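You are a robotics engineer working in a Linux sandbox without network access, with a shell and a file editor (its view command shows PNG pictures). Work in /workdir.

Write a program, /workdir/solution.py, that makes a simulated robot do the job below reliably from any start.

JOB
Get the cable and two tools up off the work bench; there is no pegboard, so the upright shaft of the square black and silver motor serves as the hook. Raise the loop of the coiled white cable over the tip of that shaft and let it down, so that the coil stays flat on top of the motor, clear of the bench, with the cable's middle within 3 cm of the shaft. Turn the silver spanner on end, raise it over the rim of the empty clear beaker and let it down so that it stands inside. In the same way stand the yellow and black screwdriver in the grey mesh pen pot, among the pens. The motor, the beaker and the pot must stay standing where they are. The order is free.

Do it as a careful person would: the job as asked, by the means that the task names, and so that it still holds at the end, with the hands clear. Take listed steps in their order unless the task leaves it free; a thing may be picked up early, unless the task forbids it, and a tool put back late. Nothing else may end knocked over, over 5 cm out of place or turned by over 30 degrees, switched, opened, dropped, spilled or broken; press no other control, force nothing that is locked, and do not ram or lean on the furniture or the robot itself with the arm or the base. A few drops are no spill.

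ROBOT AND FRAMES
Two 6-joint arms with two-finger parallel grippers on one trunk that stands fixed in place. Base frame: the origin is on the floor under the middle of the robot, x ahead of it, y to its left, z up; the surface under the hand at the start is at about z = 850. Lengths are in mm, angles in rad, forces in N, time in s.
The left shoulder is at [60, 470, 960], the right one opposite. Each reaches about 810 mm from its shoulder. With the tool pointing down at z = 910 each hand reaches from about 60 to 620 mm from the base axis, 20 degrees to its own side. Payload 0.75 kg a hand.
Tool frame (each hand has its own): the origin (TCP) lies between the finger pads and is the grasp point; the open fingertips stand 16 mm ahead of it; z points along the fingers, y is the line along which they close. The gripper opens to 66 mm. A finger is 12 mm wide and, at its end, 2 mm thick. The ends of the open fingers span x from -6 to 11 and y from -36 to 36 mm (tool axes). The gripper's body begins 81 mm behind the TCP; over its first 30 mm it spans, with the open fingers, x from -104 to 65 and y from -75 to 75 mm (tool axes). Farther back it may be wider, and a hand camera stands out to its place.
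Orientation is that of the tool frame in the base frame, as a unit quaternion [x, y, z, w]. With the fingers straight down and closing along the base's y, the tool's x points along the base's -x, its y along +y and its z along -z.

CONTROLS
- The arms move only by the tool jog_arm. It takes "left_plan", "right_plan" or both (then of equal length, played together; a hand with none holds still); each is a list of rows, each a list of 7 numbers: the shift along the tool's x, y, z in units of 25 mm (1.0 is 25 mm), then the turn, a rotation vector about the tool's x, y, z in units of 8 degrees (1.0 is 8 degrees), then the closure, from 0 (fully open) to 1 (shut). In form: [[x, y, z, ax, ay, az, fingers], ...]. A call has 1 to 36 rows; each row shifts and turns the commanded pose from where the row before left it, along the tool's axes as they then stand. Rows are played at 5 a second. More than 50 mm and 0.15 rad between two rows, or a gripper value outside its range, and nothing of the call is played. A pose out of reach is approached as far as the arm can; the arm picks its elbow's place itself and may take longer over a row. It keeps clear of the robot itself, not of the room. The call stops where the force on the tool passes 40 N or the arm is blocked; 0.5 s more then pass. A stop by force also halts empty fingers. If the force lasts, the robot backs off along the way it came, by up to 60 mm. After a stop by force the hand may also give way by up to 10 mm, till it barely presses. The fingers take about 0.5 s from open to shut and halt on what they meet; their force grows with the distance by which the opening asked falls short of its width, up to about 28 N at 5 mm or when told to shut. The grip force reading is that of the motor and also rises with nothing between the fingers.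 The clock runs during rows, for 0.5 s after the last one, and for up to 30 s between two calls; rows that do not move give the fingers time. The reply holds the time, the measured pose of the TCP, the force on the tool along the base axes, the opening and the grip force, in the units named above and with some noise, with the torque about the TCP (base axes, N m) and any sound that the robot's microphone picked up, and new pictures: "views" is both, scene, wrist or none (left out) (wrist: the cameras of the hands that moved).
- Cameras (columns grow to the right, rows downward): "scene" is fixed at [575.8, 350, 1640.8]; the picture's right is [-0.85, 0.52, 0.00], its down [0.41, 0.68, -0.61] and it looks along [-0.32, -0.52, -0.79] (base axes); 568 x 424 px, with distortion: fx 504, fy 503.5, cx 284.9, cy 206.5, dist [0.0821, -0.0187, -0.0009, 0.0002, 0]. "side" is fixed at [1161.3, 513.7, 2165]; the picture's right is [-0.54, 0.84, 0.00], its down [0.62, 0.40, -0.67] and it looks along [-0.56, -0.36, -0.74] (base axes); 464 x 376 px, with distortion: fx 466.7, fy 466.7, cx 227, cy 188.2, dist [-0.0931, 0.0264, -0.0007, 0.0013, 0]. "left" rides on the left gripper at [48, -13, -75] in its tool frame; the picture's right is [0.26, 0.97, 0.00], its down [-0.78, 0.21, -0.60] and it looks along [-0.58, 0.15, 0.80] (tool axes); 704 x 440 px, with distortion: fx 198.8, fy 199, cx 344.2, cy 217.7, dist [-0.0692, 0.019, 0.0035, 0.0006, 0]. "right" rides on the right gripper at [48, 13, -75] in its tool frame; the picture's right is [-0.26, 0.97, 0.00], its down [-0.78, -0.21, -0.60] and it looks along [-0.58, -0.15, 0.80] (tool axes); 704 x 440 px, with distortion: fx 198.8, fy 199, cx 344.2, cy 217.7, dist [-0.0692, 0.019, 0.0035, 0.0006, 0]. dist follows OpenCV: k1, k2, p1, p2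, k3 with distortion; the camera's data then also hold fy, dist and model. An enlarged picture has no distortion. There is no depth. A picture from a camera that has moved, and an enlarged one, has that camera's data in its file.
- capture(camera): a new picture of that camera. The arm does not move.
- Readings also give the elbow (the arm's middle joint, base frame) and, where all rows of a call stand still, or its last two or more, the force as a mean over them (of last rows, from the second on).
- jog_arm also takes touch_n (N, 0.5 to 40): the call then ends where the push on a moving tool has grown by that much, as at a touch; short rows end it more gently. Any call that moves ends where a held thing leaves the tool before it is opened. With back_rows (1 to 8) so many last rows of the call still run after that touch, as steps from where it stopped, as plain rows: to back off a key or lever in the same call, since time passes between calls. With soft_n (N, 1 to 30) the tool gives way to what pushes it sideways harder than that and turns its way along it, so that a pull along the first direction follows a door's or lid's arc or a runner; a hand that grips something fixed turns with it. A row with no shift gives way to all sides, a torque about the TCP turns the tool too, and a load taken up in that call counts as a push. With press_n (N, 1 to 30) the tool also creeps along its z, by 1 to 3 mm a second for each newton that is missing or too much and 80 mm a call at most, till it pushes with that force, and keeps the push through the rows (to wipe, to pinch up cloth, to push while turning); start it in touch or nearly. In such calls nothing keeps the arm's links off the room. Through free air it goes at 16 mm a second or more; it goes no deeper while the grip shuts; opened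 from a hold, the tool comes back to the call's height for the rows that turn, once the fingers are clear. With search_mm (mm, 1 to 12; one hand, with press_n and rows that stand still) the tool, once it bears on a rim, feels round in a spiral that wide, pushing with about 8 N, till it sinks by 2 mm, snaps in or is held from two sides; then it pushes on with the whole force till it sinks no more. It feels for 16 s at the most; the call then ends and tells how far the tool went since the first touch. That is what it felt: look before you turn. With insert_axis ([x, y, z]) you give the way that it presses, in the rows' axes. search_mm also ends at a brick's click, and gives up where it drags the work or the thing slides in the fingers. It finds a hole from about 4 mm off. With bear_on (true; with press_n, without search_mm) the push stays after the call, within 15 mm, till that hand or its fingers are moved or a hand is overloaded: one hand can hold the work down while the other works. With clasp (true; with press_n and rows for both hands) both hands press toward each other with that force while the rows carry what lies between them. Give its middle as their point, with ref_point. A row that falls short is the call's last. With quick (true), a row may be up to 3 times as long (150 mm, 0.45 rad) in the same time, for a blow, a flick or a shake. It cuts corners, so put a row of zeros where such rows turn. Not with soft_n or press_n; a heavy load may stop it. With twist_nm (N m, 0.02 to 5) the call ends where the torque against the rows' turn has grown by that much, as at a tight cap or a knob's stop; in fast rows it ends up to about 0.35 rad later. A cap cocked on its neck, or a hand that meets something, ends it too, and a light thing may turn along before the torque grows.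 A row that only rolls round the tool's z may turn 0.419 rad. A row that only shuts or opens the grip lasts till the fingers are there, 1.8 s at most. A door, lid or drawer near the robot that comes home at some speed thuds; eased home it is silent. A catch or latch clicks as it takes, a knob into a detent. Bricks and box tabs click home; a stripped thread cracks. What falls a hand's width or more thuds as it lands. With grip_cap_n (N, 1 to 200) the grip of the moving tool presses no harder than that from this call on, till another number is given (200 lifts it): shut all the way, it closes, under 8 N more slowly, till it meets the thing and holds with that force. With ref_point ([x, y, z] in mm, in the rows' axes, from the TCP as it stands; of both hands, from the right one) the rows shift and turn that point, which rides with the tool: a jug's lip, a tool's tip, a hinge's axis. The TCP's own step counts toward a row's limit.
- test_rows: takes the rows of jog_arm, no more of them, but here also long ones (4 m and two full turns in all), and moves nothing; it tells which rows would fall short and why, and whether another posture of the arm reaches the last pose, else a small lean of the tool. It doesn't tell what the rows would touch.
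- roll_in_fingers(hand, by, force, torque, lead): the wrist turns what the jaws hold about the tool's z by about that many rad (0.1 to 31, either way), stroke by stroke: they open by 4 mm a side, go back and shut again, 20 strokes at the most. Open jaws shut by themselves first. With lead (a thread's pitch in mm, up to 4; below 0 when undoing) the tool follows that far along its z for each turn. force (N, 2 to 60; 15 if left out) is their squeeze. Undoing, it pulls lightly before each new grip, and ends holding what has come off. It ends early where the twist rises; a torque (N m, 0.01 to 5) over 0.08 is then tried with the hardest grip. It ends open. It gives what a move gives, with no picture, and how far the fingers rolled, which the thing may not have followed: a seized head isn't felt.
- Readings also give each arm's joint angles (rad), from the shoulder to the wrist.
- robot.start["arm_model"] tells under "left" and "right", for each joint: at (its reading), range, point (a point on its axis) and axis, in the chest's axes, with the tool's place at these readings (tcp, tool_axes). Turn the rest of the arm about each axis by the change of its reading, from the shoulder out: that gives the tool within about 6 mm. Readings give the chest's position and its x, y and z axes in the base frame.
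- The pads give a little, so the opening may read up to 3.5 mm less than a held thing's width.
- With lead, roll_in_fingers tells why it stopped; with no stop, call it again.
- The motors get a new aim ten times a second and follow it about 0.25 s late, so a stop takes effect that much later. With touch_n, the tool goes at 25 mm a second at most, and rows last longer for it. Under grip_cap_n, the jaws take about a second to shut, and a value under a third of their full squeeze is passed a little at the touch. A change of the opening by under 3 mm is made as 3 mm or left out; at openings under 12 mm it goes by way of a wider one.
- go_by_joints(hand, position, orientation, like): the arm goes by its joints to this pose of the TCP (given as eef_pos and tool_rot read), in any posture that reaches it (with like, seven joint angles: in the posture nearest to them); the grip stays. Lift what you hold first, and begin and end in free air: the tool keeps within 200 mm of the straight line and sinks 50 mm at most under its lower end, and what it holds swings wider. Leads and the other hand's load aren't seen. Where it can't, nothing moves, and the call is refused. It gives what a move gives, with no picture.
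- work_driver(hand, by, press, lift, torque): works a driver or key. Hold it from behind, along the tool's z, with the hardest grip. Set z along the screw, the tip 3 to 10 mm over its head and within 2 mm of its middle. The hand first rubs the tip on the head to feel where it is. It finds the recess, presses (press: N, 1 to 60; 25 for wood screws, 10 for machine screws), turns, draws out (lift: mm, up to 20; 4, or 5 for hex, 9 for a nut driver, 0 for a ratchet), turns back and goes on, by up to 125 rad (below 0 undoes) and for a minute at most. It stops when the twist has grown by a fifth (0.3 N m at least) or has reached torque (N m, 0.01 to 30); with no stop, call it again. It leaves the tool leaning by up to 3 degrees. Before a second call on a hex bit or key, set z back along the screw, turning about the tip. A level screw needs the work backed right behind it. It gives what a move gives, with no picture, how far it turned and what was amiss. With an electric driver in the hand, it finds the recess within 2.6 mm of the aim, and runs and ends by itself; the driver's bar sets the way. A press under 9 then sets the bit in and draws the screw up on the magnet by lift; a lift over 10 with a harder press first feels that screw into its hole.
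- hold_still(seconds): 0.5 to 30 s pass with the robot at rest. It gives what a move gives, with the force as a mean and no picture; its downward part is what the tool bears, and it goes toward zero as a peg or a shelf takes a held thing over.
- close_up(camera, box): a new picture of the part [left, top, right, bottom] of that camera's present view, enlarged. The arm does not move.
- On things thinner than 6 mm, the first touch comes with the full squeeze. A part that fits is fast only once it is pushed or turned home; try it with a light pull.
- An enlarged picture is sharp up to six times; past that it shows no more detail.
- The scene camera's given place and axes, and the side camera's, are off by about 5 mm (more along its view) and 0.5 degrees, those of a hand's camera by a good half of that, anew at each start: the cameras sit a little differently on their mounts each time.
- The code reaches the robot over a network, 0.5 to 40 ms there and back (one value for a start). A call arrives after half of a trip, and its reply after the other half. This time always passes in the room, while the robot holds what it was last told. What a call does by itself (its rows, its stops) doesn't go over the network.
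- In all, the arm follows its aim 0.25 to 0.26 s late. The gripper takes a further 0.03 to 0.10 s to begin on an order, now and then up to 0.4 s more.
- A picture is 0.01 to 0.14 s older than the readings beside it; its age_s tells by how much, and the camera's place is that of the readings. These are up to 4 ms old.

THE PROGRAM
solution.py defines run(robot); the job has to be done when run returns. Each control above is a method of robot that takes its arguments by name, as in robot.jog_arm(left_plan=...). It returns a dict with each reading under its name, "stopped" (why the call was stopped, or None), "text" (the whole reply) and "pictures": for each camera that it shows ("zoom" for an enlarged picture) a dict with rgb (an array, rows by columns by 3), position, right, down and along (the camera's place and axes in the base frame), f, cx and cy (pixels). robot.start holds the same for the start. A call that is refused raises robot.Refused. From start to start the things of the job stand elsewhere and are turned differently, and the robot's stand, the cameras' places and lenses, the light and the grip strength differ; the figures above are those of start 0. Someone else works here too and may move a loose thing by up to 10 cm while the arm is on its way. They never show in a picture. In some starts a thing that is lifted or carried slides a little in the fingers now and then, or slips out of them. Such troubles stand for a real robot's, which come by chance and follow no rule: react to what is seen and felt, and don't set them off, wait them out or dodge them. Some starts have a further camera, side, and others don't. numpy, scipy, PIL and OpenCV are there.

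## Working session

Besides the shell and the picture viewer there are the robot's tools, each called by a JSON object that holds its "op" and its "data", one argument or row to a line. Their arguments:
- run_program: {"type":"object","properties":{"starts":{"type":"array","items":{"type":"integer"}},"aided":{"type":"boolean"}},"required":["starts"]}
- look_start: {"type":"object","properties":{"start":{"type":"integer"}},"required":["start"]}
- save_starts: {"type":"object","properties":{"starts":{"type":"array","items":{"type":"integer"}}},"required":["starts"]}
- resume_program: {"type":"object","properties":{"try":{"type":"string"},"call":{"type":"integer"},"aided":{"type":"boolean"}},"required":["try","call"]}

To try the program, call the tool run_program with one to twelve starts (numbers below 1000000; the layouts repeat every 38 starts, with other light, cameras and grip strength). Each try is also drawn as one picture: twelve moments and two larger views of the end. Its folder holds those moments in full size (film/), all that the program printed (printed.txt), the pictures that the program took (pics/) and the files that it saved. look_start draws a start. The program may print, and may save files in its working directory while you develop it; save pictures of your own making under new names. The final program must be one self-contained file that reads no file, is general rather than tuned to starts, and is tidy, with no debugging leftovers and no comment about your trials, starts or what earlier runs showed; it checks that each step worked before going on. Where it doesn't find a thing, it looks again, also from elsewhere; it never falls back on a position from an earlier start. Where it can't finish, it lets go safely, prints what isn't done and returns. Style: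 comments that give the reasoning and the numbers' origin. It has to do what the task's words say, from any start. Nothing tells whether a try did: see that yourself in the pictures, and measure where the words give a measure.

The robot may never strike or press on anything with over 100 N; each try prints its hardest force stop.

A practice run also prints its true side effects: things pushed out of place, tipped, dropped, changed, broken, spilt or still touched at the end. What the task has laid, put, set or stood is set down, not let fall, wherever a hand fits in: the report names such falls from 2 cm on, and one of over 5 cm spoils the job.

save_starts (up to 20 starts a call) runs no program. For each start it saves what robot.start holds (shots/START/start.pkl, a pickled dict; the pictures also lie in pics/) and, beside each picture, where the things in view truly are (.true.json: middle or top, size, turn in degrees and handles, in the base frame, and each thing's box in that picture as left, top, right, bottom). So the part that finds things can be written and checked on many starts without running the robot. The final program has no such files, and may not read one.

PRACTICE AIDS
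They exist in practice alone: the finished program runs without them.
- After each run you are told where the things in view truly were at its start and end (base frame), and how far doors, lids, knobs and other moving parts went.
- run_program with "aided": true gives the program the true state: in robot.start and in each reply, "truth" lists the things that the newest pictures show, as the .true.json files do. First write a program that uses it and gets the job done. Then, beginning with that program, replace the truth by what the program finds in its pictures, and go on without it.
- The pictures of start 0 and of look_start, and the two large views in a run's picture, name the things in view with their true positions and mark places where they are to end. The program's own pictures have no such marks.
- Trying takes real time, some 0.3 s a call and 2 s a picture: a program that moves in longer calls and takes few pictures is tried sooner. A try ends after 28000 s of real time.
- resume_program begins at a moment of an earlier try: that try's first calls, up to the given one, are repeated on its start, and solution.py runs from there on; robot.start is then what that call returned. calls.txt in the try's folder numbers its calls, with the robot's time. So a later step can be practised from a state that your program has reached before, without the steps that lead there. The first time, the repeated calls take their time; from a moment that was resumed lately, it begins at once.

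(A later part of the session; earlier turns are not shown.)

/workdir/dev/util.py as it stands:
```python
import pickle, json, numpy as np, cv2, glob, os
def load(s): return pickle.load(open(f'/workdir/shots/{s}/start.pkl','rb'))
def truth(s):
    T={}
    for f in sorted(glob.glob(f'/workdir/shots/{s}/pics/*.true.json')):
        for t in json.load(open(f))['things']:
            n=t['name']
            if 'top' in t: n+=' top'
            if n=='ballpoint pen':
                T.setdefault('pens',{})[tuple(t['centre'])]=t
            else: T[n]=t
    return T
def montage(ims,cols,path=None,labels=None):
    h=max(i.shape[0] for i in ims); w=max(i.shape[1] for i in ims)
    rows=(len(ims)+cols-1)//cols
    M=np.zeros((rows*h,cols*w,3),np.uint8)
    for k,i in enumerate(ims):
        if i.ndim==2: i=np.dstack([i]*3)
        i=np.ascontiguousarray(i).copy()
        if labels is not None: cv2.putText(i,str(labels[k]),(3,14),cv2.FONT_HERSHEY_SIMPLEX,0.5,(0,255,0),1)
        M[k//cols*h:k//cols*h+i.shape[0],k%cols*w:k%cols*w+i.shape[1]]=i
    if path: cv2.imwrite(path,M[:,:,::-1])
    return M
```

View /workdir/tmp/m.png

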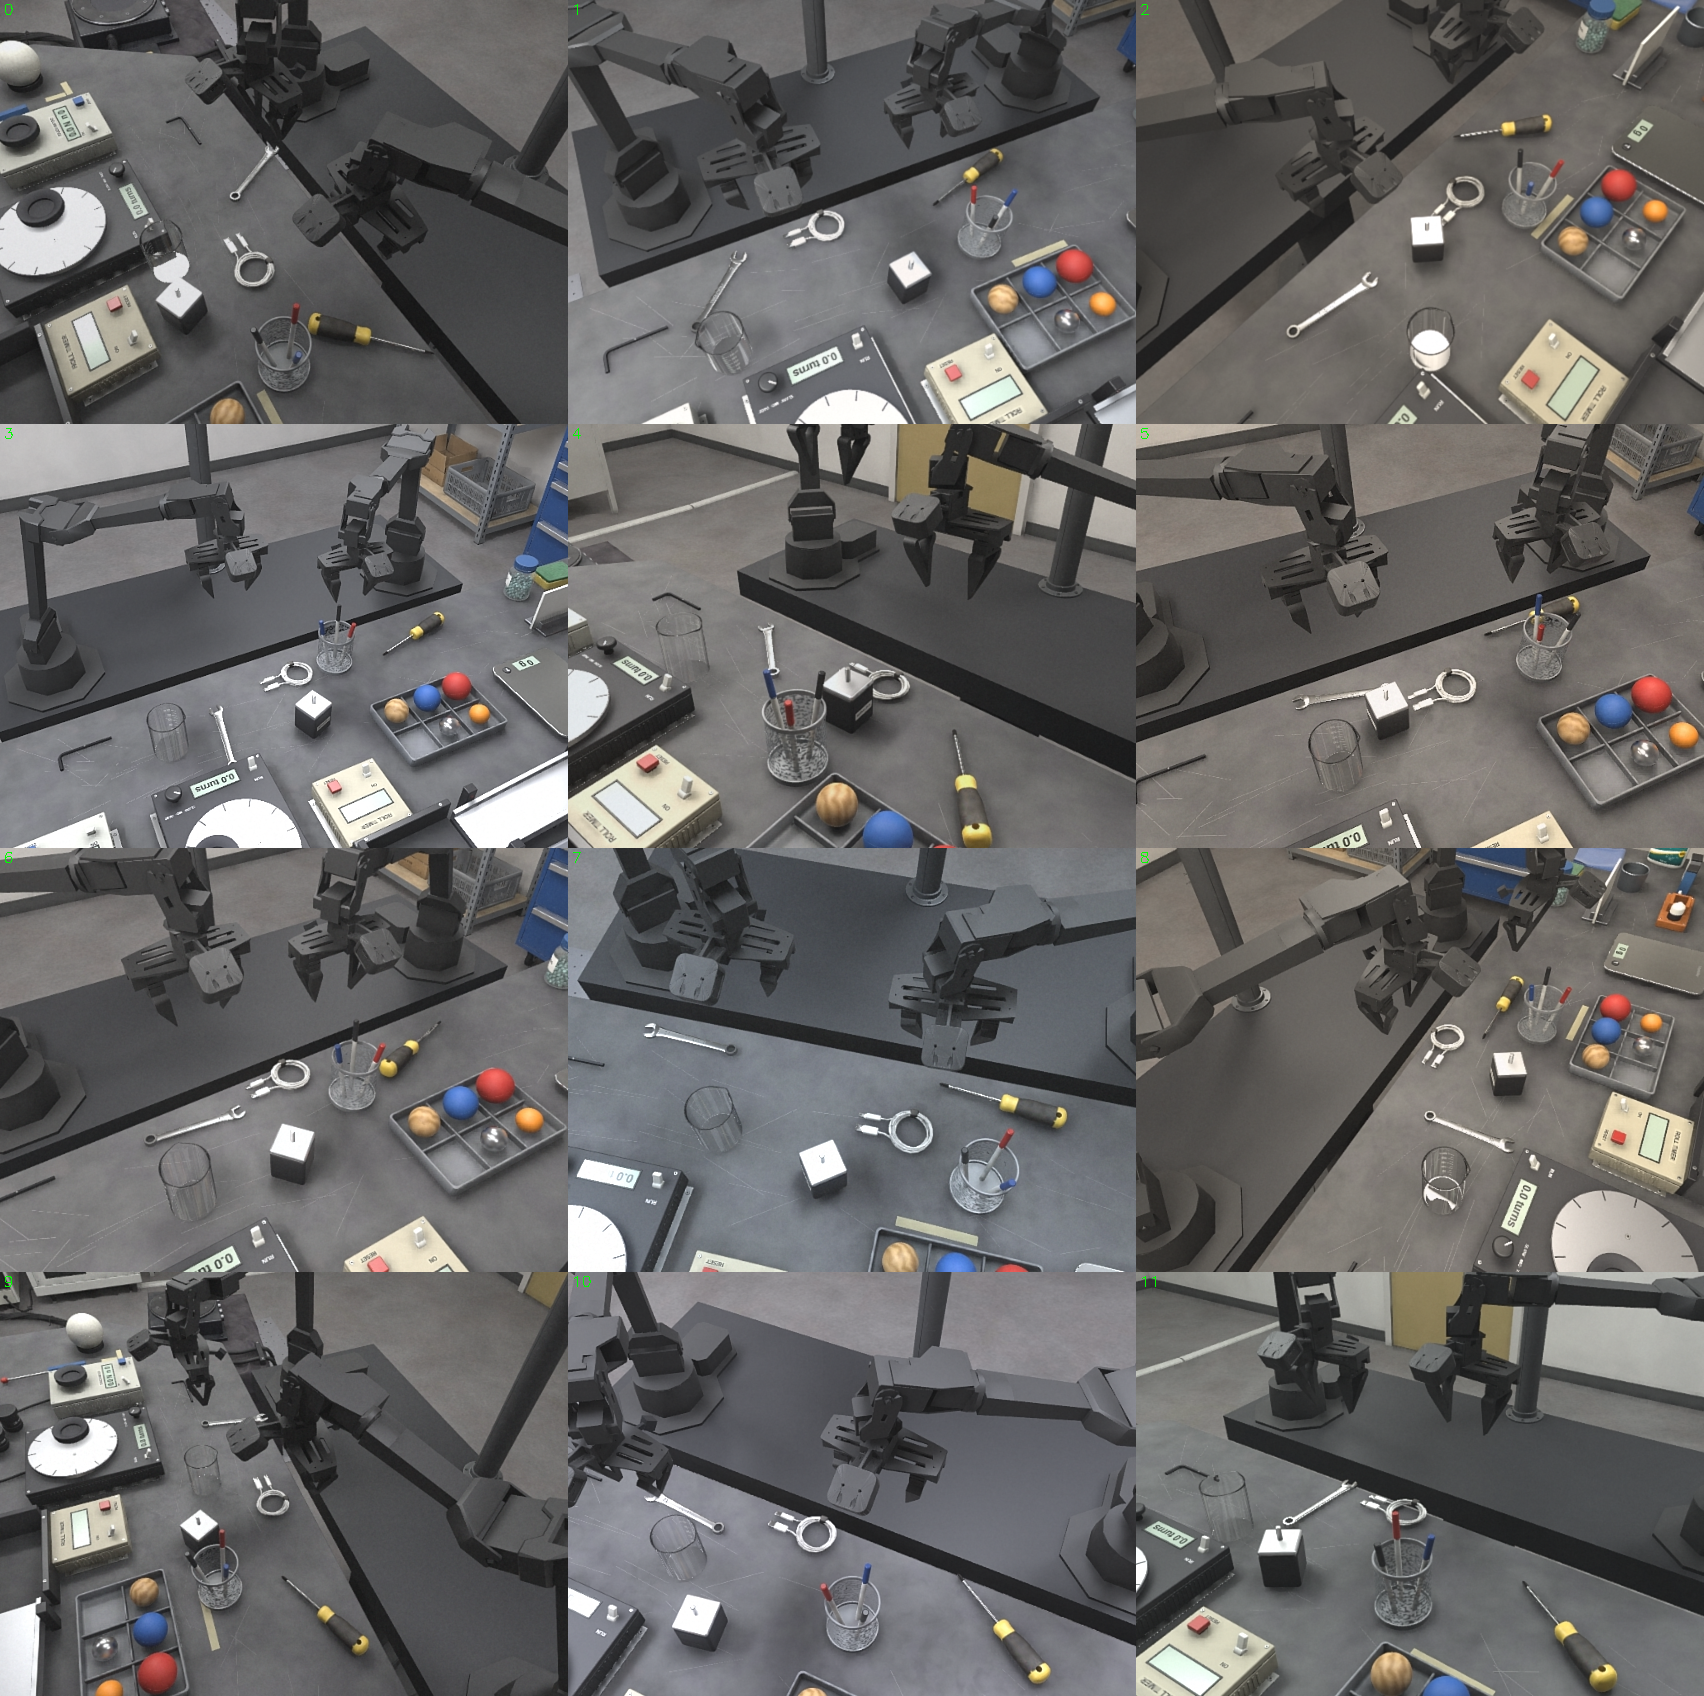

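```bash
cd /workdir; cat > solution.py <<'E'
import numpy as np, pickle, time
from scipy.spatial.transform import Rotation as Rot
def proj(c,P):
    d=np.array(P,float)-c['position']; x=d@c['right']/(d@c['along']); y=d@c['down']/(d@c['along'])
    return np.array([c['cx']+c['f']*x,c['cy']+c['f']*y]), d@c['along']
def run(robot):
    log=[]
    S=robot.start
    print([k for k in S], dir(robot))
    T={t['name']:t for t in S['truth'] if 'centre' in t}
    for n in ['coiled cable','servo motor','spanner','lab beaker','cross screwdriver','pen pot']:
        c=S['pictures']['scene']
        p,z=proj(c,T[n]['centre']); r=c['f']*max(T[n]['size'])*0.75/z
        R=robot.close_up(camera='scene',box=[int(max(p[0]-r,0)),int(max(p[1]-r,0)),int(min(p[0]+r,568)),int(min(p[1]+r,424))])
        print(n,{k:(v if k!='rgb' else v.shape) for k,v in R['pictures']['zoom'].items()})
        log.append(R)
    print(R['text'])
    def pose(R,h): return np.array(R[h+'_eef_pos']),Rot.from_quat(R[h+'_tool_rot'])
    def show(R,h): 
        p,q=pose(R,h); print(R['time'],h,p,(q*Rot.from_quat([0,1,0,0]).inv()).as_rotvec(degrees=True).round(2),R[h+'_contact_force'],R['stopped'])
    h='right'
    show(S,h)
    R=robot.jog_arm(right_plan=[[0,0,0,0,0,0,0]],views='none'); show(R,h); print(R['text'])
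    for row in ([0,0,1,0,0,0,0],[0,0,1,0,0,0,0],[-1,0,0,0,0,0,0],[1,0,0,0,0,0,0],[0,1,0,0,0,0,0],[0,-1,0,0,0,0,0],[0,0,-1,0,0,0,0],[0,0,0.1,0,0,0,0],[0,0,0.1,0,0,0,0],[0,0,0.1,0,0,0,0],[0,0,0.1,0,0,0,0],[0,0,0,0,0,0,0],[0,.1,0,0,0,0,0],[0,.1,0,0,0,0,0],[0,.1,0,0,0,0,0],[0,-.1,0,0,0,0,0],[0,-.1,0,0,0,0,0],[0,-.1,0,0,0,0,0],[0,0,0,0,1,0,0],[0,0,0,0,-1,0,0],[0,0,0,0,0,1,0],[0,0,0,0,0,-1,0]):
        R=robot.jog_arm(right_plan=[row],views='none'); print(row,end=' '); show(R,h)
    R=robot.hold_still(seconds=2); show(R,h)
    R=robot.capture(camera='right'); log.append(R); print(R['text'])
    R=robot.close_up(camera='right',box=[200,50,500,300]); log.append(R); print({k:(v if k!='rgb' else v.shape) for k,v in R['pictures']['zoom'].items()})
    R=robot.close_up(camera='right',box=[0,0,704,440]); log.append(R); print({k:(v if k!='rgb' else v.shape) for k,v in R['pictures']['zoom'].items()})
    R=robot.jog_arm(right_plan=[[0,0,0,0,0,0,1]],views='wrist'); log.append(R); print(R['text'])
    R=robot.test_rows(right_plan=[[0,0,0,0,-11,0,1]]); print(R)
    pickle.dump(log,open('log.pkl','wb'))
E
```

```text
(no output)
```

{"op": "run_program", "data": {
  "starts": [0],
  "aided": true
}}

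```text
start 0: the program ran to its end; ended at 20 s after 35 calls; force stops 0; side effects: none; picture: runs/003_start0/film.png
truly, at the start (base frame, mm): coiled cable middle [397.0, -96.0, 857.0], turned -90.0 degrees; servo motor middle [537.0, -62.0, 897.0], turned 23.0 degrees; spanner middle [282.0, -282.0, 854.0], turned -150.0 degrees; cross screwdriver middle [297.0, 136.0, 865.0], turned 136.0 degrees; pen pot top [440.0, 101.0, 854.0], turned -90.0 degrees; ballpoint pen middle [416.0, 87.0, 924.0], turned -90.0 degrees; ballpoint pen middle [440.0, 129.0, 924.0], turned -90.0 degrees; ballpoint pen middle [464.0, 87.0, 924.0], turned -90.0 degrees; pen pot middle [440.0, 101.0, 899.0], turned -90.0 degrees; turntable switch middle [522.0, -230.0, 905.0], turned to -25.0 degrees (shut -25.0, open 25.0); lab beaker middle [520.0, -164.0, 897.0], turned 48.0 degrees; wooden ball middle [552.0, 130.0, 879.0], turned -90.0 degrees; blue ball middle [552.0, 206.0, 882.0], turned -90.0 degrees; speed dial middle [528.0, -380.0, 910.0], turned to -50.0 degrees (shut -50.0, open 50.0); reset button middle [630.0, -115.0, 899.0], slid to -0.0 (shut 0.0, open 4.0); hex key middle [360.0, -469.0, 853.0], turned -90.0 degrees
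truly, at the end (base frame, mm): coiled cable middle [397.0, -96.0, 857.0], turned -90.0 degrees; servo motor middle [537.0, -62.0, 897.0], turned 23.0 degrees; spanner middle [282.0, -282.0, 854.0], turned -150.0 degrees; beaker top [521.0, -163.0, 854.0], turned 48.0 degrees; cross screwdriver middle [297.0, 136.0, 865.0], turned 136.0 degrees; pen pot top [440.0, 101.0, 854.0], turned -90.0 degrees; ballpoint pen middle [416.0, 87.0, 924.0], turned -90.0 degrees; ballpoint pen middle [440.0, 129.0, 924.0], turned -90.0 degrees; ballpoint pen middle [464.0, 87.0, 924.0], turned -90.0 degrees; pen pot middle [440.0, 101.0, 899.0], turned -90.0 degrees; turntable switch middle [522.0, -230.0, 905.0], turned to -25.0 degrees (shut -25.0, open 25.0); lab beaker middle [520.0, -164.0, 897.0], turned 48.0 degrees; wooden ball middle [552.0, 130.0, 879.0], turned -90.0 degrees; speed dial middle [528.0, -380.0, 910.0], turned to -50.0 degrees (shut -50.0, open 50.0); blue ball middle [552.0, 206.0, 882.0], turned -90.0 degrees; hex key middle [360.0, -469.0, 853.0], turned -90.0 degrees
truly, parts that move: turntable switch turns from -25 (shut) to 25 (open) degrees: -25 at the start, -25 to -25 on the way, -25 at the end; speed dial turns from -50 (shut) to 50 (open) degrees: -50 at the start, -50 to -50 on the way, -50 at the end; reset button slides from 0 (shut) to 4 (open) mm: -0 at the start, -0 to -0 on the way, -0 at the end; roll timer switch turns from -25 (shut) to 25 (open) degrees: -25 at the start, -25 to -25 on the way, -25 at the end
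 'text': 'every row is in reach', 'every row is in reach': '', 'truth': [{'name': 'coiled cable', 'centre': [397.0, -96.0, 857.0], 'size': [112.0, 69.0, 14.0], 'yaw': -90.0, 'tilt': 0, 'foot_top_z': [850.0, 864.0]}, {'name': 'servo motor', 'centre': [537.0, -62.0, 897.0], 'size': [56.0, 56.0, 94.0], 'yaw': 23.0, 'tilt': 0, 'foot_top_z': [850.0, 944.0]}, {'name': 'spanner', 'centre': [282.0, -282.0, 854.0], 'size': [174.0, 30.0, 9.0], 'yaw': -150.0, 'tilt': 1, 'foot_top_z': [848.0, 859.0], 'handles': [[281.0, -282.0, 854.0]]}, {'name': 'beaker', 'top': [521.0, -163.0, 854.0], 'size': [47.0, 47.0], 'yaw': 48.0}, {'name': 'cross screwdriver', 'centre': [297.0, 136.0, 865.0], 'size': [204.0, 34.0, 31.0], 'yaw': 136.0, 'tilt': 0, 'foot_top_z': [850.0, 881.0], 'handles': [[337.0, 96.0, 865.0]]}, {'name': 'pen pot', 'top': [440.0, 101.0, 854.0], 'size': [55.0, 55.0], 'yaw': -90.0}, {'name': 'ballpoint pen', 'centre': [416.0, 87.0, 924.0], 'size': [10.0, 9.0, 140.0], 'yaw': -90.0, 'tilt': 10, 'foot_top_z': [854.0, 994.0]}, {'name': 'ballpoint pen', 'centre': [440.0, 129.0, 924.0], 'size': [10.0, 9.0, 140.0], 'yaw': -90.0, 'tilt': 11, 'foot_top_z': [854.0, 993.0]}, {'name': 'ballpoint pen', 'centre': [464.0, 87.0, 924.0], 'size': [10.0, 9.0, 140.0], 'yaw': -90.0, 'tilt': 10, 'foot_top_z': [854.0, 994.0]}, {'name': 'pen pot', 'centre': [440.0, 101.0, 899.0], 'size': [80.0, 80.0, 98.0], 'yaw': -90.0, 'tilt': 0, 'foot_top_z': [850.0, 948.0]}, {'name': 'turntable switch', 'centre': [522.0, -230.0, 905.0], 'handles': [[520.0, -230.0, 911.0]], 'moves': 'turns', 'axis': [0.0, 1.0, 0.0], 'pivot': [527.0, -230.0, 895.0], 'now': -25.0, 'shut_open': [-25.0, 25.0]}, {'name': 'lab beaker', 'centre': [520.0, -164.0, 897.0], 'size': [75.0, 71.0, 95.0], 'yaw': 48.0, 'tilt': 0, 'foot_top_z': [850.0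, 945.0]}, {'name': 'wooden ball', 'centre': [552.0, 130.0, 879.0], 'size': [50.0, 50.0, 50.0], 'yaw': -90.0, 'tilt': 0, 'foot_top_z': [854.0, 904.0]}, {'name': 'speed dial', 'centre': [528.0, -380.0, 910.0], 'handles': [[528.0, -380.0, 914.0]], 'moves': 'turns', 'axis': [0.0, 0.0, -1.0], 'pivot': [528.0, -380.0, 896.0], 'now': -50.0, 'shut_open': [-50.0, 50.0]}, {'name': 'blue ball', 'centre': [552.0, 206.0, 882.0], 'size': [56.0, 56.0, 56.0], 'yaw': -90.0, 'tilt': 0, 'foot_top_z': [854.0, 910.0]}, {'name': 'hex key', 'centre': [360.0, -469.0, 853.0], 'size': [105.0, 40.0, 6.0], 'yaw': -90.0, 'tilt': 0, 'foot_top_z': [850.0, 856.0], 'handles': [[343.0, -458.0, 853.0]]}], 'pictures': {}}
```

```bash
cd /workdir; ls runs/003_start0 runs/003_start0/*/; cut -c1-330 runs/003_start0/printed.txt | grep -v joint | grep -v "^left_" | head -90; head -5 runs/003_start0/calls.txt
```

```text
runs/003_start0:
calls.txt
film
film.png
log.pkl
pics
printed.txt
solution.py

runs/003_start0/film/:
00_0s.png
01_0s.png
02_5s.png
03_5s.png
04_5s.png
05_11s.png
06_11s.png
07_16s.png
08_16s.png
09_16s.png
10_20s.png
11_20s.png

runs/003_start0/pics/:
000_left.json
000_left.png
000_right.json
000_right.png
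000_scene.json
000_scene.png
000_side.json
000_side.png
001_zoom.json
001_zoom.png
002_zoom.json
002_zoom.png
003_zoom.json
003_zoom.png
004_zoom.json
004_zoom.png
005_zoom.json
005_zoom.png
006_zoom.json
006_zoom.png
034_right.json
034_right.png
035_zoom.json
035_zoom.png
036_zoom.json
036_zoom.png
037_right.json
037_right.png
coiled cable {'position': array([ 575.8,  350. , 1640.8]), 'right': array([-0.8537,  0.5208,  0.    ]), 'down': array([ 0.4125,  0.6761, -0.6106]), 'along': array([-0.318 , -0.5212, -0.792 ]), 'f': 2288.0, 'cx': 484.8, 'cy': -48.0, 'age_s': 0.121, 'rgb': (421, 568, 3)}
servo motor {'position': array([ 575.8,  350. , 1640.8]), 'right': array([-0.8537,  0.5208,  0.    ]), 'down': array([ 0.4125,  0.6761, -0.6106]), 'along': array([-0.318 , -0.5212, -0.792 ]), 'f': 2453.5, 'cx': 826.9, 'cy': -263.8, 'age_s': 0.097, 'rgb': (421, 568, 3)}
spanner {'position': array([ 575.8,  350. , 1640.8]), 'right': array([-0.8537,  0.5208,  0.    ]), 'down': array([ 0.4125,  0.6761, -0.6106]), 'along': array([-0.318 , -0.5212, -0.792 ]), 'f': 1687.6, 'cx': 410.3, 'cy': 322.1, 'age_s': 0.107, 'rgb': (421, 568, 3)}
lab beaker {'position': array([ 575.8,  350. , 1640.8]), 'right': array([-0.8537,  0.5208,  0.    ]), 'down': array([ 0.4125,  0.6761, -0.6106]), 'along': array([-0.318 , -0.5212, -0.792 ]), 'f': 2596.8, 'cx': 933.1, 'cy': -33.6, 'age_s': 0.094, 'rgb': (421, 568, 3)}
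cross screwdriver {'position': array([ 575.8,  350. , 1640.8]), 'right': array([-0.8537,  0.5208,  0.    ]), 'down': array([ 0.4125,  0.6761, -0.6106]), 'along': array([-0.318 , -0.5212, -0.792 ]), 'f': 1194.9, 'cx': 101.8, 'cy': -88.3, 'age_s': 0.104, 'rgb': (421, 568, 3)}
pen pot {'position': array([ 575.8,  350. , 1640.8]), 'right': array([-0.8537,  0.5208,  0.    ]), 'down': array([ 0.4125,  0.6761, -0.6106]), 'along': array([-0.318 , -0.5212, -0.792 ]), 'f': 2228.7, 'cx': 325.4, 'cy': -452.3, 'age_s': 0.124, 'rgb': (421, 568, 3)}
4.42 times; it has an f, cx and cy of its own
0.0 right [ 305.1 -181.1 1088.7] [-0.46  0.46  0.  ] [0.6, -0.1, 0.4] None
0.8 right [ 305.  -181.1 1088.7] [-0.46  0.46  0.  ] [-1.3, -0.1, -1.3] None
time: 0.8
right_eef_pos: [305.0, -181.1, 1088.7]
right_tool_rot: [0.0, 1.0, -0.004, -0.004]
right_contact_force: [-1.3, -0.1, -1.3]
right_mean force: [-0.68, -0.03, -1.1]
right_torque: [0.16, -0.22, -0.05]
right_gripper_width: 66.1
right_gripper_force: 0.0
right_elbow: [114.0, -407.0, 1254.0]
chest position: [-0.1, 0.1, 960.1]
chest axes: [[1.0, 0.0, 0.0], [0.0, 1.0, 0.0], [0.0, 0.0, 1.0]]
[0, 0, 1, 0, 0, 0, 0] 1.5 right [ 305.1 -180.8 1063.6] [-0.69  0.57  0.  ] [6.9, 8.2, 6.9] None
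[0, 0, 1, 0, 0, 0, 0] 2.2 right [ 305.2 -181.1 1039. ] [-0.69  0.57  0.  ] [7.4, 7.4, 5.3] None
[-1, 0, 0, 0, 0, 0, 0] 2.9 right [ 326.5 -182.  1040.4] [-0.34  0.34  0.  ] [-11.3, -11.5, -6.7] None
[1, 0, 0, 0, 0, 0, 0] 3.6 right [ 307.3 -181.5 1032.3] [-1.26  1.15  0.  ] [11.9, 13.1, 4.8] None
[0, 1, 0, 0, 0, 0, 0] 4.3 right [ 304.1 -159.7 1039.8] [-0.34  0.34  0.  ] [-9.1, -11.6, -7.6] None
[0, -1, 0, 0, 0, 0, 0] 5.0 right [ 305.3 -177.1 1033.3] [-1.26  1.15  0.  ] [10.0, 13.5, 5.2] None
[0, 0, -1, 0, 0, 0, 0] 5.7 right [ 304.4 -179.9 1052.9] [-1.6   1.37 -0.11] [-0.2, 0.6, -8.7] None
[0, 0, 0.1, 0, 0, 0, 0] 6.4 right [ 305.  -179.8 1054.3] [-1.49  1.26 -0.11] [3.5, 6.3, 0.7] None
[0, 0, 0.1, 0, 0, 0, 0] 7.1 right [ 305.8 -178.8 1053.8] [-1.15  1.15 -0.11] [10.1, 13.1, 6.4] None
[0, 0, 0.1, 0, 0, 0, 0] 7.8 right [ 305.7 -178.9 1051.9] [-1.15  1.15 -0.11] [10.3, 12.3, 6.8] None
[0, 0, 0.1, 0, 0, 0, 0] 8.5 right [ 305.9 -178.7 1049.4] [-1.15  1.03 -0.11] [10.2, 12.8, 5.9] None
[0, 0, 0, 0, 0, 0, 0] 9.2 right [ 305.8 -178.8 1049.3] [-1.15  1.03 -0.11] [10.3, 12.7, 6.3] None
[0, 0.1, 0, 0, 0, 0, 0] 9.9 right [ 305.8 -178.8 1049.3] [-1.15  1.03 -0.11] [4.8, 5.0, 0.8] None
[0, 0.1, 0, 0, 0, 0, 0] 10.7 right [ 305.1 -178.5 1049.3] [-1.15  1.03  0.  ] [-3.5, -5.1, -6.6] None
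[0, 0.1, 0, 0, 0, 0, 0] 11.3 right [ 304.7 -175.8 1051.3] [-0.8   0.69  0.  ] [-5.9, -8.4, -7.9] None
[0, -0.1, 0, 0, 0, 0, 0] 12.1 right [ 304.7 -175.7 1051.5] [-0.8   0.69  0.  ] [-0.3, 0.7, -2.2] None
[0, -0.1, 0, 0, 0, 0, 0] 12.8 right [ 305.7 -176.7 1051.6] [-0.69  0.69  0.  ] [5.8, 7.9, 4.5] None
[0, -0.1, 0, 0, 0, 0, 0] 13.5 right [ 306. -179. 1049.] [-1.15  1.03 -0.11] [9.7, 13.7, 5.9] None
[0, 0, 0, 0, 1, 0, 0] 14.2 right [ 303.5 -182.8 1055.4] [-0.23  7.45  0.  ] [-10.6, -11.5, -8.3] None
[0, 0, 0, 0, -1, 0, 0] 14.9 right [ 306.4 -180.2 1048.5] [-1.03  1.37  0.  ] [10.0, 12.2, 5.8] None
[0, 0, 0, 0, 0, 1, 0] 15.6 right [ 306.5 -180.2 1048. ] [-1.15  1.03 -7.57] [12.1, 11.3, 6.2] None
[0, 0, 0, 0, 0, -1, 0] 16.3 right [ 306.5 -180.3 1047.8] [-1.15  0.92 -0.57] [10.0, 10.6, 3.8] None
18.8 right [ 306.3 -180.4 1047.9] [-1.15  0.92 -0.46] [8.2, 9.5, 1.6] None
taken
{'position': array([ 260. , -164.8, 1123.1]), 'right': array([ 0.2634,  0.9644, -0.0229]), 'down': array([ 0.7832, -0.1999,  0.5888]), 'along': array([ 0.5633, -0.173 , -0.8079]), 'f': 330.2, 'cx': 342.0, 'cy': 300.1, 'age_s': 0.121, 'rgb': (442, 704, 3)}
{'position': array([ 260. , -164.8, 1123.1]), 'right': array([ 0.2634,  0.9644, -0.0229]), 'down': array([ 0.7832, -0.1999,  0.5888]), 'along': array([ 0.5633, -0.173 , -0.8079]), 'f': 187.9, 'cx': 347.3, 'cy': 221.3, 'age_s': 0.108, 'rgb': (442, 704, 3)}
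time: 19.9
right_eef_pos: [306.1, -180.3, 1048.0]
right_tool_rot: [0.002, 1.0, -0.01, -0.008]
right_contact_force: [5.7, 5.9, -0.1]
right_mean force: [6.72, 7.13, 0.8]
right_torque: [0.01, 0.13, 0.0]
right_gripper_width: 0.0
right_gripper_force: 21.6
right_elbow: [114.9, -405.0, 1254.0]
chest position: [-0.1, 0.1, 960.1]
chest axes: [[1.0, 0.0, 0.0], [0.0, 1.0, 0.0], [0.0, 0.0, 1.0]]
{'stopped': None, 'text': 'every row is in reach', 'every row is in reach': '', 'truth': [{'name': 'coiled cable', 'centre': [397.0, -96.0, 857.0], 'size': [112.0, 69.0, 14.0], 'yaw': -90.0, 'tilt': 0, 'foot_top_z': [850.0, 864.0]}, {'name': 'servo motor', 'centre': [537.0, -62.0, 897.0], 'size': [56.0, 56.0, 94.0], 'yaw': 23.0,
1 0.0 s close_up
2 0.1 s close_up
3 0.1 s close_up
4 0.1 s close_up
5 0.1 s close_up
```

```bash
cd /workdir/dev; python3 -c "
from util import *
P='../runs/003_start0/pics/'
montage([cv2.imread(P+f'00{i}_zoom.png')[:,:,::-1] for i in range(1,7)],3,'../tmp/m.png')
montage([cv2.imread(P+f)[:,:,::-1] for f in ['034_right.png','035_zoom.png','036_zoom.png','037_right.png']],2,'../tmp/m2.png')
"
```

```text
(no output)
```

View /workdir/tmp/m.png

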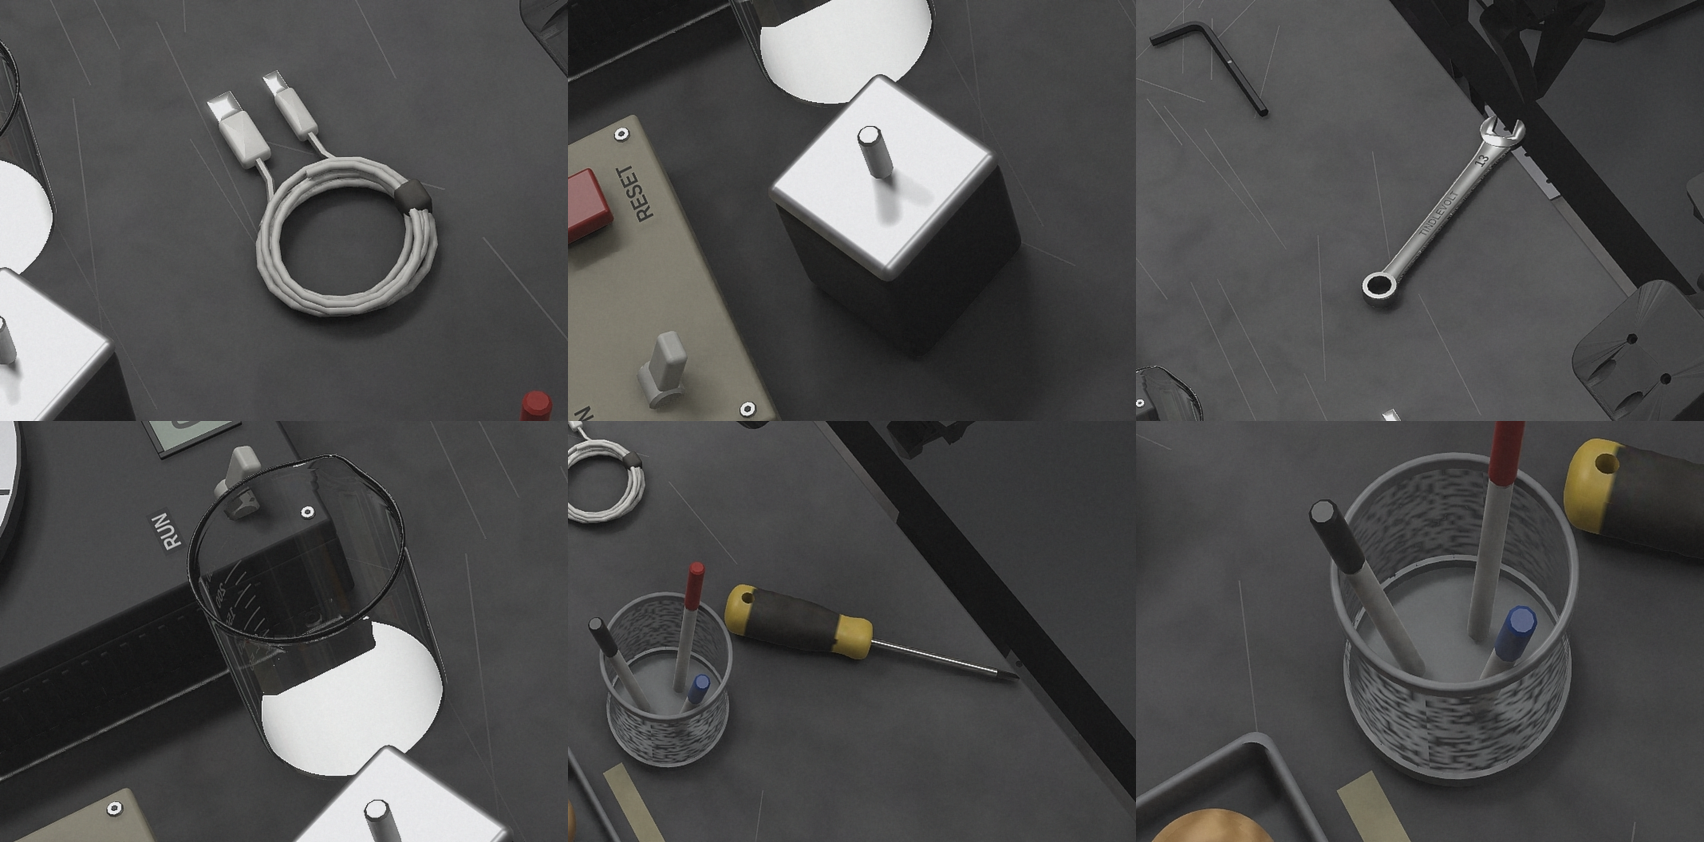

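View /workdir/tmp/m2.png

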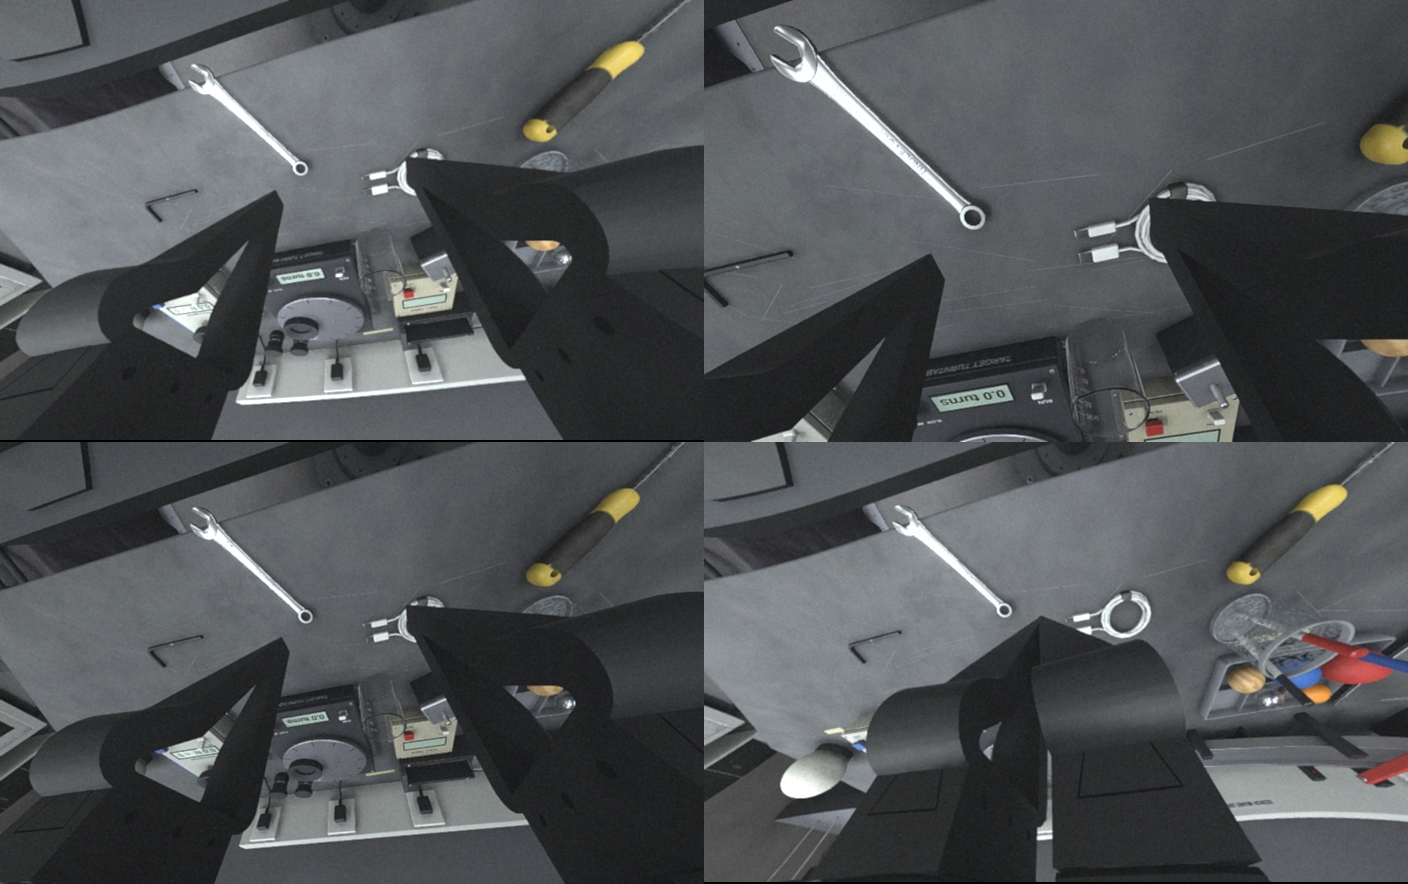

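```bash
cd /workdir/dev; python3 -c "
from util import *
L=pickle.load(open('../runs/003_start0/log.pkl','rb'))
for R in L[5:]:
    print(list(R.keys())); print([(t['name'],t.get('box')) for t in R['truth']])
for t in json.load(open('../shots/0/pics/000_right.true.json'))['things']: print(t)
import shutil
for s in range(40):
    d=load(s); print(s,d['left_eef_pos'],d['right_eef_pos'],d['left_tool_rot'], d['pictures']['side']['position'], d['pictures']['side']['f'], np.round(d['arm_model']['left']['point'][1]))
"
```

```text
['stopped', 'text', '4.42 times; it has an f, cx and cy of its own', 'truth', 'pictures']
[('coiled cable', None), ('servo motor', None), ('spanner', None), ('cross screwdriver', None), ('pen pot', None), ('ballpoint pen', None), ('ballpoint pen', None), ('ballpoint pen', None), ('pen pot', None), ('turntable switch', None), ('lab beaker', None), ('wooden ball', None), ('blue ball', None), ('speed dial', None), ('reset button', None), ('hex key', None)]
['stopped', 'text', 'taken', 'truth', 'pictures']
[('coiled cable', None), ('servo motor', None), ('spanner', None), ('beaker', None), ('cross screwdriver', None), ('pen pot', None), ('ballpoint pen', None), ('ballpoint pen', None), ('ballpoint pen', None), ('pen pot', None), ('turntable switch', None), ('lab beaker', None), ('wooden ball', None), ('speed dial', None), ('blue ball', None), ('hex key', None)]
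['stopped', 'text', '1.66 times; it has an f, cx and cy of its own', 'truth', 'pictures']
[('coiled cable', None), ('servo motor', None), ('spanner', None), ('beaker', None), ('cross screwdriver', None), ('pen pot', None), ('ballpoint pen', None), ('ballpoint pen', None), ('ballpoint pen', None), ('pen pot', None), ('turntable switch', None), ('lab beaker', None), ('wooden ball', None), ('speed dial', None), ('blue ball', None), ('hex key', None)]
['stopped', 'text', '0.95 times; it has an f, cx and cy of its own', 'truth', 'pictures']
[('coiled cable', None), ('servo motor', None), ('spanner', None), ('beaker', None), ('cross screwdriver', None), ('pen pot', None), ('ballpoint pen', None), ('ballpoint pen', None), ('ballpoint pen', None), ('pen pot', None), ('turntable switch', None), ('lab beaker', None), ('wooden ball', None), ('speed dial', None), ('blue ball', None), ('hex key', None)]
['stopped', 'text', 'time', 'left_eef_pos', 'left_tool_rot', 'left_contact_force', 'left_mean force', 'left_torque', 'left_gripper_width', 'left_gripper_force', 'left_joint angles', 'left_elbow', 'right_eef_pos', 'right_tool_rot', 'right_contact_force', 'right_mean force', 'right_torque', 'right_gripper_width', 'right_gripper_force', 'right_joint angles', 'right_elbow', "right joints allow a turn about the tool's z of", 'chest position', 'chest axes', 'truth', 'pictures']
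[('coiled cable', None), ('servo motor', None), ('spanner', None), ('beaker', None), ('cross screwdriver', None), ('pen pot', None), ('ballpoint pen', None), ('ballpoint pen', None), ('ballpoint pen', None), ('pen pot', None), ('turntable switch', None), ('lab beaker', None), ('wooden ball', None), ('speed dial', None), ('blue ball', None), ('hex key', None)]
{'name': 'coiled cable', 'centre': [397.0, -96.0, 857.0], 'size': [112.0, 69.0, 14.0], 'yaw': -90.0, 'tilt': 0, 'foot_top_z': [850.0, 864.0], 'box': [357, 139, 433, 184]}
{'name': 'servo motor', 'centre': [537.0, -62.0, 897.0], 'size': [56.0, 56.0, 94.0], 'yaw': 23.0, 'tilt': 0, 'foot_top_z': [850.0, 944.0], 'box': [402, 211, 445, 262]}
{'name': 'spanner', 'centre': [282.0, -282.0, 854.0], 'size': [174.0, 30.0, 9.0], 'yaw': -150.0, 'tilt': 1, 'foot_top_z': [848.0, 859.0], 'handles': [[281.0, -282.0, 854.0]], 'box': [202, 60, 312, 166]}
{'name': 'cross screwdriver', 'centre': [297.0, 136.0, 865.0], 'size': [204.0, 34.0, 31.0], 'yaw': 136.0, 'tilt': 0, 'foot_top_z': [850.0, 881.0], 'handles': [[337.0, 96.0, 865.0]], 'box': [495, -28, 675, 136]}
{'name': 'pen pot', 'top': [440.0, 101.0, 854.0], 'size': [55.0, 55.0], 'yaw': -90.0}
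{'name': 'ballpoint pen', 'centre': [416.0, 87.0, 924.0], 'size': [10.0, 9.0, 140.0], 'yaw': -90.0, 'tilt': 10, 'foot_top_z': [854.0, 994.0], 'box': [507, 158, 544, 170]}
{'name': 'ballpoint pen', 'centre': [440.0, 129.0, 924.0], 'size': [10.0, 9.0, 140.0], 'yaw': -90.0, 'tilt': 11, 'foot_top_z': [854.0, 993.0]}
{'name': 'ballpoint pen', 'centre': [464.0, 87.0, 924.0], 'size': [10.0, 9.0, 140.0], 'yaw': -90.0, 'tilt': 10, 'foot_top_z': [854.0, 994.0]}
{'name': 'pen pot', 'centre': [440.0, 101.0, 899.0], 'size': [80.0, 80.0, 98.0], 'yaw': -90.0, 'tilt': 0, 'foot_top_z': [850.0, 948.0], 'box': [489, 142, 591, 172]}
{'name': 'turntable switch', 'centre': [522.0, -230.0, 905.0], 'handles': [[520.0, -230.0, 911.0]], 'moves': 'turns', 'axis': [0.0, 1.0, 0.0], 'pivot': [527.0, -230.0, 895.0], 'now': -25.0, 'shut_open': [-25.0, 25.0], 'box': [334, 249, 342, 258]}
{'name': 'lab beaker', 'centre': [520.0, -164.0, 897.0], 'size': [75.0, 71.0, 95.0], 'yaw': 48.0, 'tilt': 0, 'foot_top_z': [850.0, 945.0], 'box': [352, 215, 397, 277]}
{'name': 'wooden ball', 'centre': [552.0, 130.0, 879.0], 'size': [50.0, 50.0, 50.0], 'yaw': -90.0, 'tilt': 0, 'foot_top_z': [854.0, 904.0]}
{'name': 'blue ball', 'centre': [552.0, 206.0, 882.0], 'size': [56.0, 56.0, 56.0], 'yaw': -90.0, 'tilt': 0, 'foot_top_z': [854.0, 910.0]}
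{'name': 'speed dial', 'centre': [528.0, -380.0, 910.0], 'handles': [[528.0, -380.0, 914.0]], 'moves': 'turns', 'axis': [0.0, 0.0, -1.0], 'pivot': [528.0, -380.0, 896.0], 'now': -50.0, 'shut_open': [-50.0, 50.0]}
{'name': 'reset button', 'centre': [630.0, -115.0, 899.0], 'handles': [[630.0, -115.0, 903.0]], 'moves': 'slides', 'axis': [0.0, 0.0, -1.0], 'now': -0.0, 'shut_open': [0.0, 4.0], 'box': [395, 270, 406, 280]}
{'name': 'hex key', 'centre': [360.0, -469.0, 853.0], 'size': [105.0, 40.0, 6.0], 'yaw': -90.0, 'tilt': 0, 'foot_top_z': [850.0, 856.0], 'handles': [[343.0, -458.0, 853.0]], 'box': [158, 177, 208, 209]}
0 [281.7, 68.6, 1056.0] [305.1, -181.1, 1088.7] [0.001, 1.0, 0.006, -0.003] [1161.3  513.7 2165. ] 466.7 [ 60. 470.   0.]
1 [290.4, 13.5, 1055.3] [353.0, -288.8, 1117.6] [0.001, 1.0, 0.006, -0.002] [1008.3  157.4 1952.3] 466.7 [ 60. 470.   0.]
2 [309.3, 173.6, 1078.1] [327.2, -135.1, 1057.0] [0.001, 1.0, 0.004, -0.004] [ 723.1  381.1 1667.8] 438.2 [ 60. 470.   0.]
3 [324.2, 143.1, 1056.7] [268.5, -110.8, 1111.7] [0.0, 1.0, 0.005, -0.003] [ 609.   662.9 1579.4] 372.5 [ 60. 470.   0.]
4 [290.1, 16.8, 1055.2] [268.2, -231.2, 1160.5] [0.001, 1.0, 0.007, -0.003] [  173.7 -1123.2  1593.1] 466.7 [ 60. 470.   0.]
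5 [315.5, 162.4, 1057.4] [313.5, -165.3, 1094.4] [-0.001, 1.0, 0.004, -0.004] [ 704.5  446.  1582.7] 466.7 [ 60. 470.   0.]
6 [288.3, 31.1, 1054.8] [298.6, -191.4, 1107.8] [0.001, 1.0, 0.007, -0.003] [ 723.7  821.8 1752.8] 466.7 [ 60. 470.   0.]
7 [281.1, 70.4, 1056.8] [295.1, -196.3, 1098.0] [0.001, 1.0, 0.005, -0.003] [ 692.9 -667.6 1436. ] 421.2 [ 60. 470.   0.]
8 [349.7, 229.7, 1057.9] [269.0, -107.6, 1095.6] [0.0, 1.0, 0.004, -0.004] [ 796.6  313.9 1596.1] 434.7 [ 60. 470.   0.]
9 [283.7, 59.3, 1090.8] [387.6, -269.7, 1057.1] [0.001, 1.0, 0.005, -0.002] [1038.4 -348.2 1902.7] 466.7 [ 60. 470.   0.]
10 [275.4, 91.2, 1101.9] [385.7, -236.0, 1057.4] [0.001, 1.0, 0.004, -0.003] [ 584.5  989.7 1683.9] 466.7 [ 60. 470.   0.]
11 [274.5, 95.4, 1056.2] [332.5, -122.4, 1056.7] [0.001, 1.0, 0.006, -0.003] [ 848.7 -352.9 1566.7] 454.7 [ 60. 470.   0.]
12 [282.9, 63.1, 1056.3] [275.9, -223.0, 1162.7] [0.001, 1.0, 0.006, -0.003] [-168.8 -371.8 1696.3] 466.7 [ 60. 470.   0.]
13 [311.9, 168.7, 1097.1] [319.6, -152.4, 1057.3] [0.001, 1.0, 0.004, -0.003] [ 571.7  457.4 1664.5] 365.5 [ 60. 470.   0.]
14 [363.4, 207.3, 1057.7] [281.9, -67.3, 1056.3] [0.001, 1.0, 0.003, -0.004] [1235.7  634.3 2165.2] 466.7 [ 60. 470.   0.]
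15 [289.9, 15.9, 1055.1] [335.8, -314.6, 1138.3] [0.0, 1.0, 0.007, -0.002] [ 892.5   96.6 1634.5] 412.0 [ 60. 470.   0.]
16 [277.3, 85.3, 1056.7] [320.9, -150.3, 1057.9] [0.001, 1.0, 0.005, -0.003] [ 904.4 -633.4 1820.5] 466.7 [ 60. 470.   0.]
17 [275.6, 90.2, 1057.0] [313.8, -164.4, 1057.7] [0.001, 1.0, 0.005, -0.003] [ 638.9 -632.2 1560.8] 364.1 [ 60. 470.   0.]
18 [280.6, 72.8, 1055.9] [388.0, -239.6, 1056.8] [0.001, 1.0, 0.006, -0.004] [-208.2 -578.8 1984.7] 466.7 [ 60. 470.   0.]
19 [272.5, 99.9, 1109.6] [315.0, -161.9, 1057.2] [0.001, 1.0, 0.004, -0.003] [1075.  -305.9 1870. ] 466.7 [ 60. 470.   0.]
20 [269.3, 108.4, 1102.1] [318.3, -156.2, 1057.4] [0.0, 1.0, 0.006, -0.003] [ 688.2  687.8 1802.8] 466.7 [ 60. 470.   0.]
21 [290.4, 6.1, 1054.7] [387.6, -391.0, 1115.0] [0.0, 1.0, 0.008, -0.003] [ 959.9 -391.  1567.7] 412.2 [ 60. 470.   0.]
22 [327.6, 135.2, 1056.8] [273.2, -96.8, 1056.8] [0.001, 1.0, 0.005, -0.003] [ 788.8  442.7 1629.2] 403.5 [ 60. 470.   0.]
23 [328.8, 132.4, 1056.7] [321.7, -148.8, 1057.2] [0.0, 1.0, 0.004, -0.004] [-439.3 -747.  1749.4] 466.7 [ 60. 470.   0.]
24 [286.6, 41.9, 1055.8] [350.3, -229.4, 1088.3] [0.0, 1.0, 0.006, -0.004] [ 723.9 -336.7 1637.1] 377.0 [ 60. 470.   0.]
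25 [289.2, 24.6, 1055.7] [375.9, -279.5, 1058.4] [0.0, 1.0, 0.006, -0.003] [ 957.7  982.9 2039.6] 466.7 [ 60. 470.   0.]
26 [287.8, 39.4, 1056.7] [341.2, -243.2, 1085.3] [0.0, 1.0, 0.005, -0.003] [ 705.3 -760.4 1846.9] 466.7 [ 60. 470.   0.]
27 [267.9, 111.9, 1093.1] [329.1, -131.1, 1057.7] [0.001, 1.0, 0.004, -0.003] [ 753.7 -471.1 1617. ] 371.1 [ 60. 470.   0.]
28 [287.5, 37.5, 1055.7] [274.3, -224.1, 1147.0] [0.001, 1.0, 0.006, -0.003] [ 634.5 -478.4 1627.1] 403.6 [ 60. 470.   0.]
29 [265.3, 117.3, 1092.3] [271.5, -100.4, 1092.5] [0.0, 1.0, 0.004, -0.002] [ 623.9 -548.1 1638.1] 355.7 [ 60. 470.   0.]
30 [289.8, 16.9, 1054.9] [275.5, -314.9, 1144.6] [0.001, 1.0, 0.007, -0.004] [  865.6 -1200.7  2062.7] 466.7 [ 60. 470.   0.]
31 [279.0, 80.4, 1056.3] [295.6, -195.0, 1111.9] [0.0, 1.0, 0.006, -0.003] [ 288.7  665.6 1554.4] 353.7 [ 60. 470.   0.]
32 [282.1, 66.1, 1056.7] [289.1, -205.0, 1134.2] [0.0, 1.0, 0.004, -0.003] [-160.5 -383.5 1635.1] 466.7 [ 60. 470.   0.]
33 [277.8, 83.9, 1056.7] [360.8, -213.0, 1058.0] [0.001, 1.0, 0.005, -0.002] [-285.3 -464.3 1533.2] 466.7 [ 60. 470.   0.]
34 [288.3, 31.2, 1055.8] [272.6, -226.7, 1144.5] [0.001, 1.0, 0.006, -0.004] [ 577.7 -511.3 1754.1] 369.1 [ 60. 470.   0.]
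35 [274.8, 93.4, 1057.1] [360.5, -212.2, 1056.9] [0.001, 1.0, 0.005, -0.003] [ 776.6  436.  1945.7] 466.7 [ 60. 470.   0.]
36 [282.4, 67.2, 1055.7] [335.4, -250.5, 1114.5] [0.001, 1.0, 0.006, -0.003] [1458.1  272.3 2014.1] 466.7 [ 60. 470.   0.]
37 [277.8, 82.7, 1094.8] [293.5, -198.1, 1123.1] [0.0, 1.0, 0.005, -0.004] [ 714.4 -436.  1659.6] 378.2 [ 60. 470.   0.]
38 [273.5, 96.6, 1102.0] [310.7, -170.0, 1080.0] [0.0, 1.0, 0.005, -0.003] [ 624.  -544.3 1556.5] 417.9 [ 60. 470.   0.]
39 [288.8, 28.7, 1055.2] [295.6, -343.1, 1095.2] [0.001, 1.0, 0.007, -0.004] [ 818.4   86.5 1663.9] 386.0 [ 60. 470.   0.]
```

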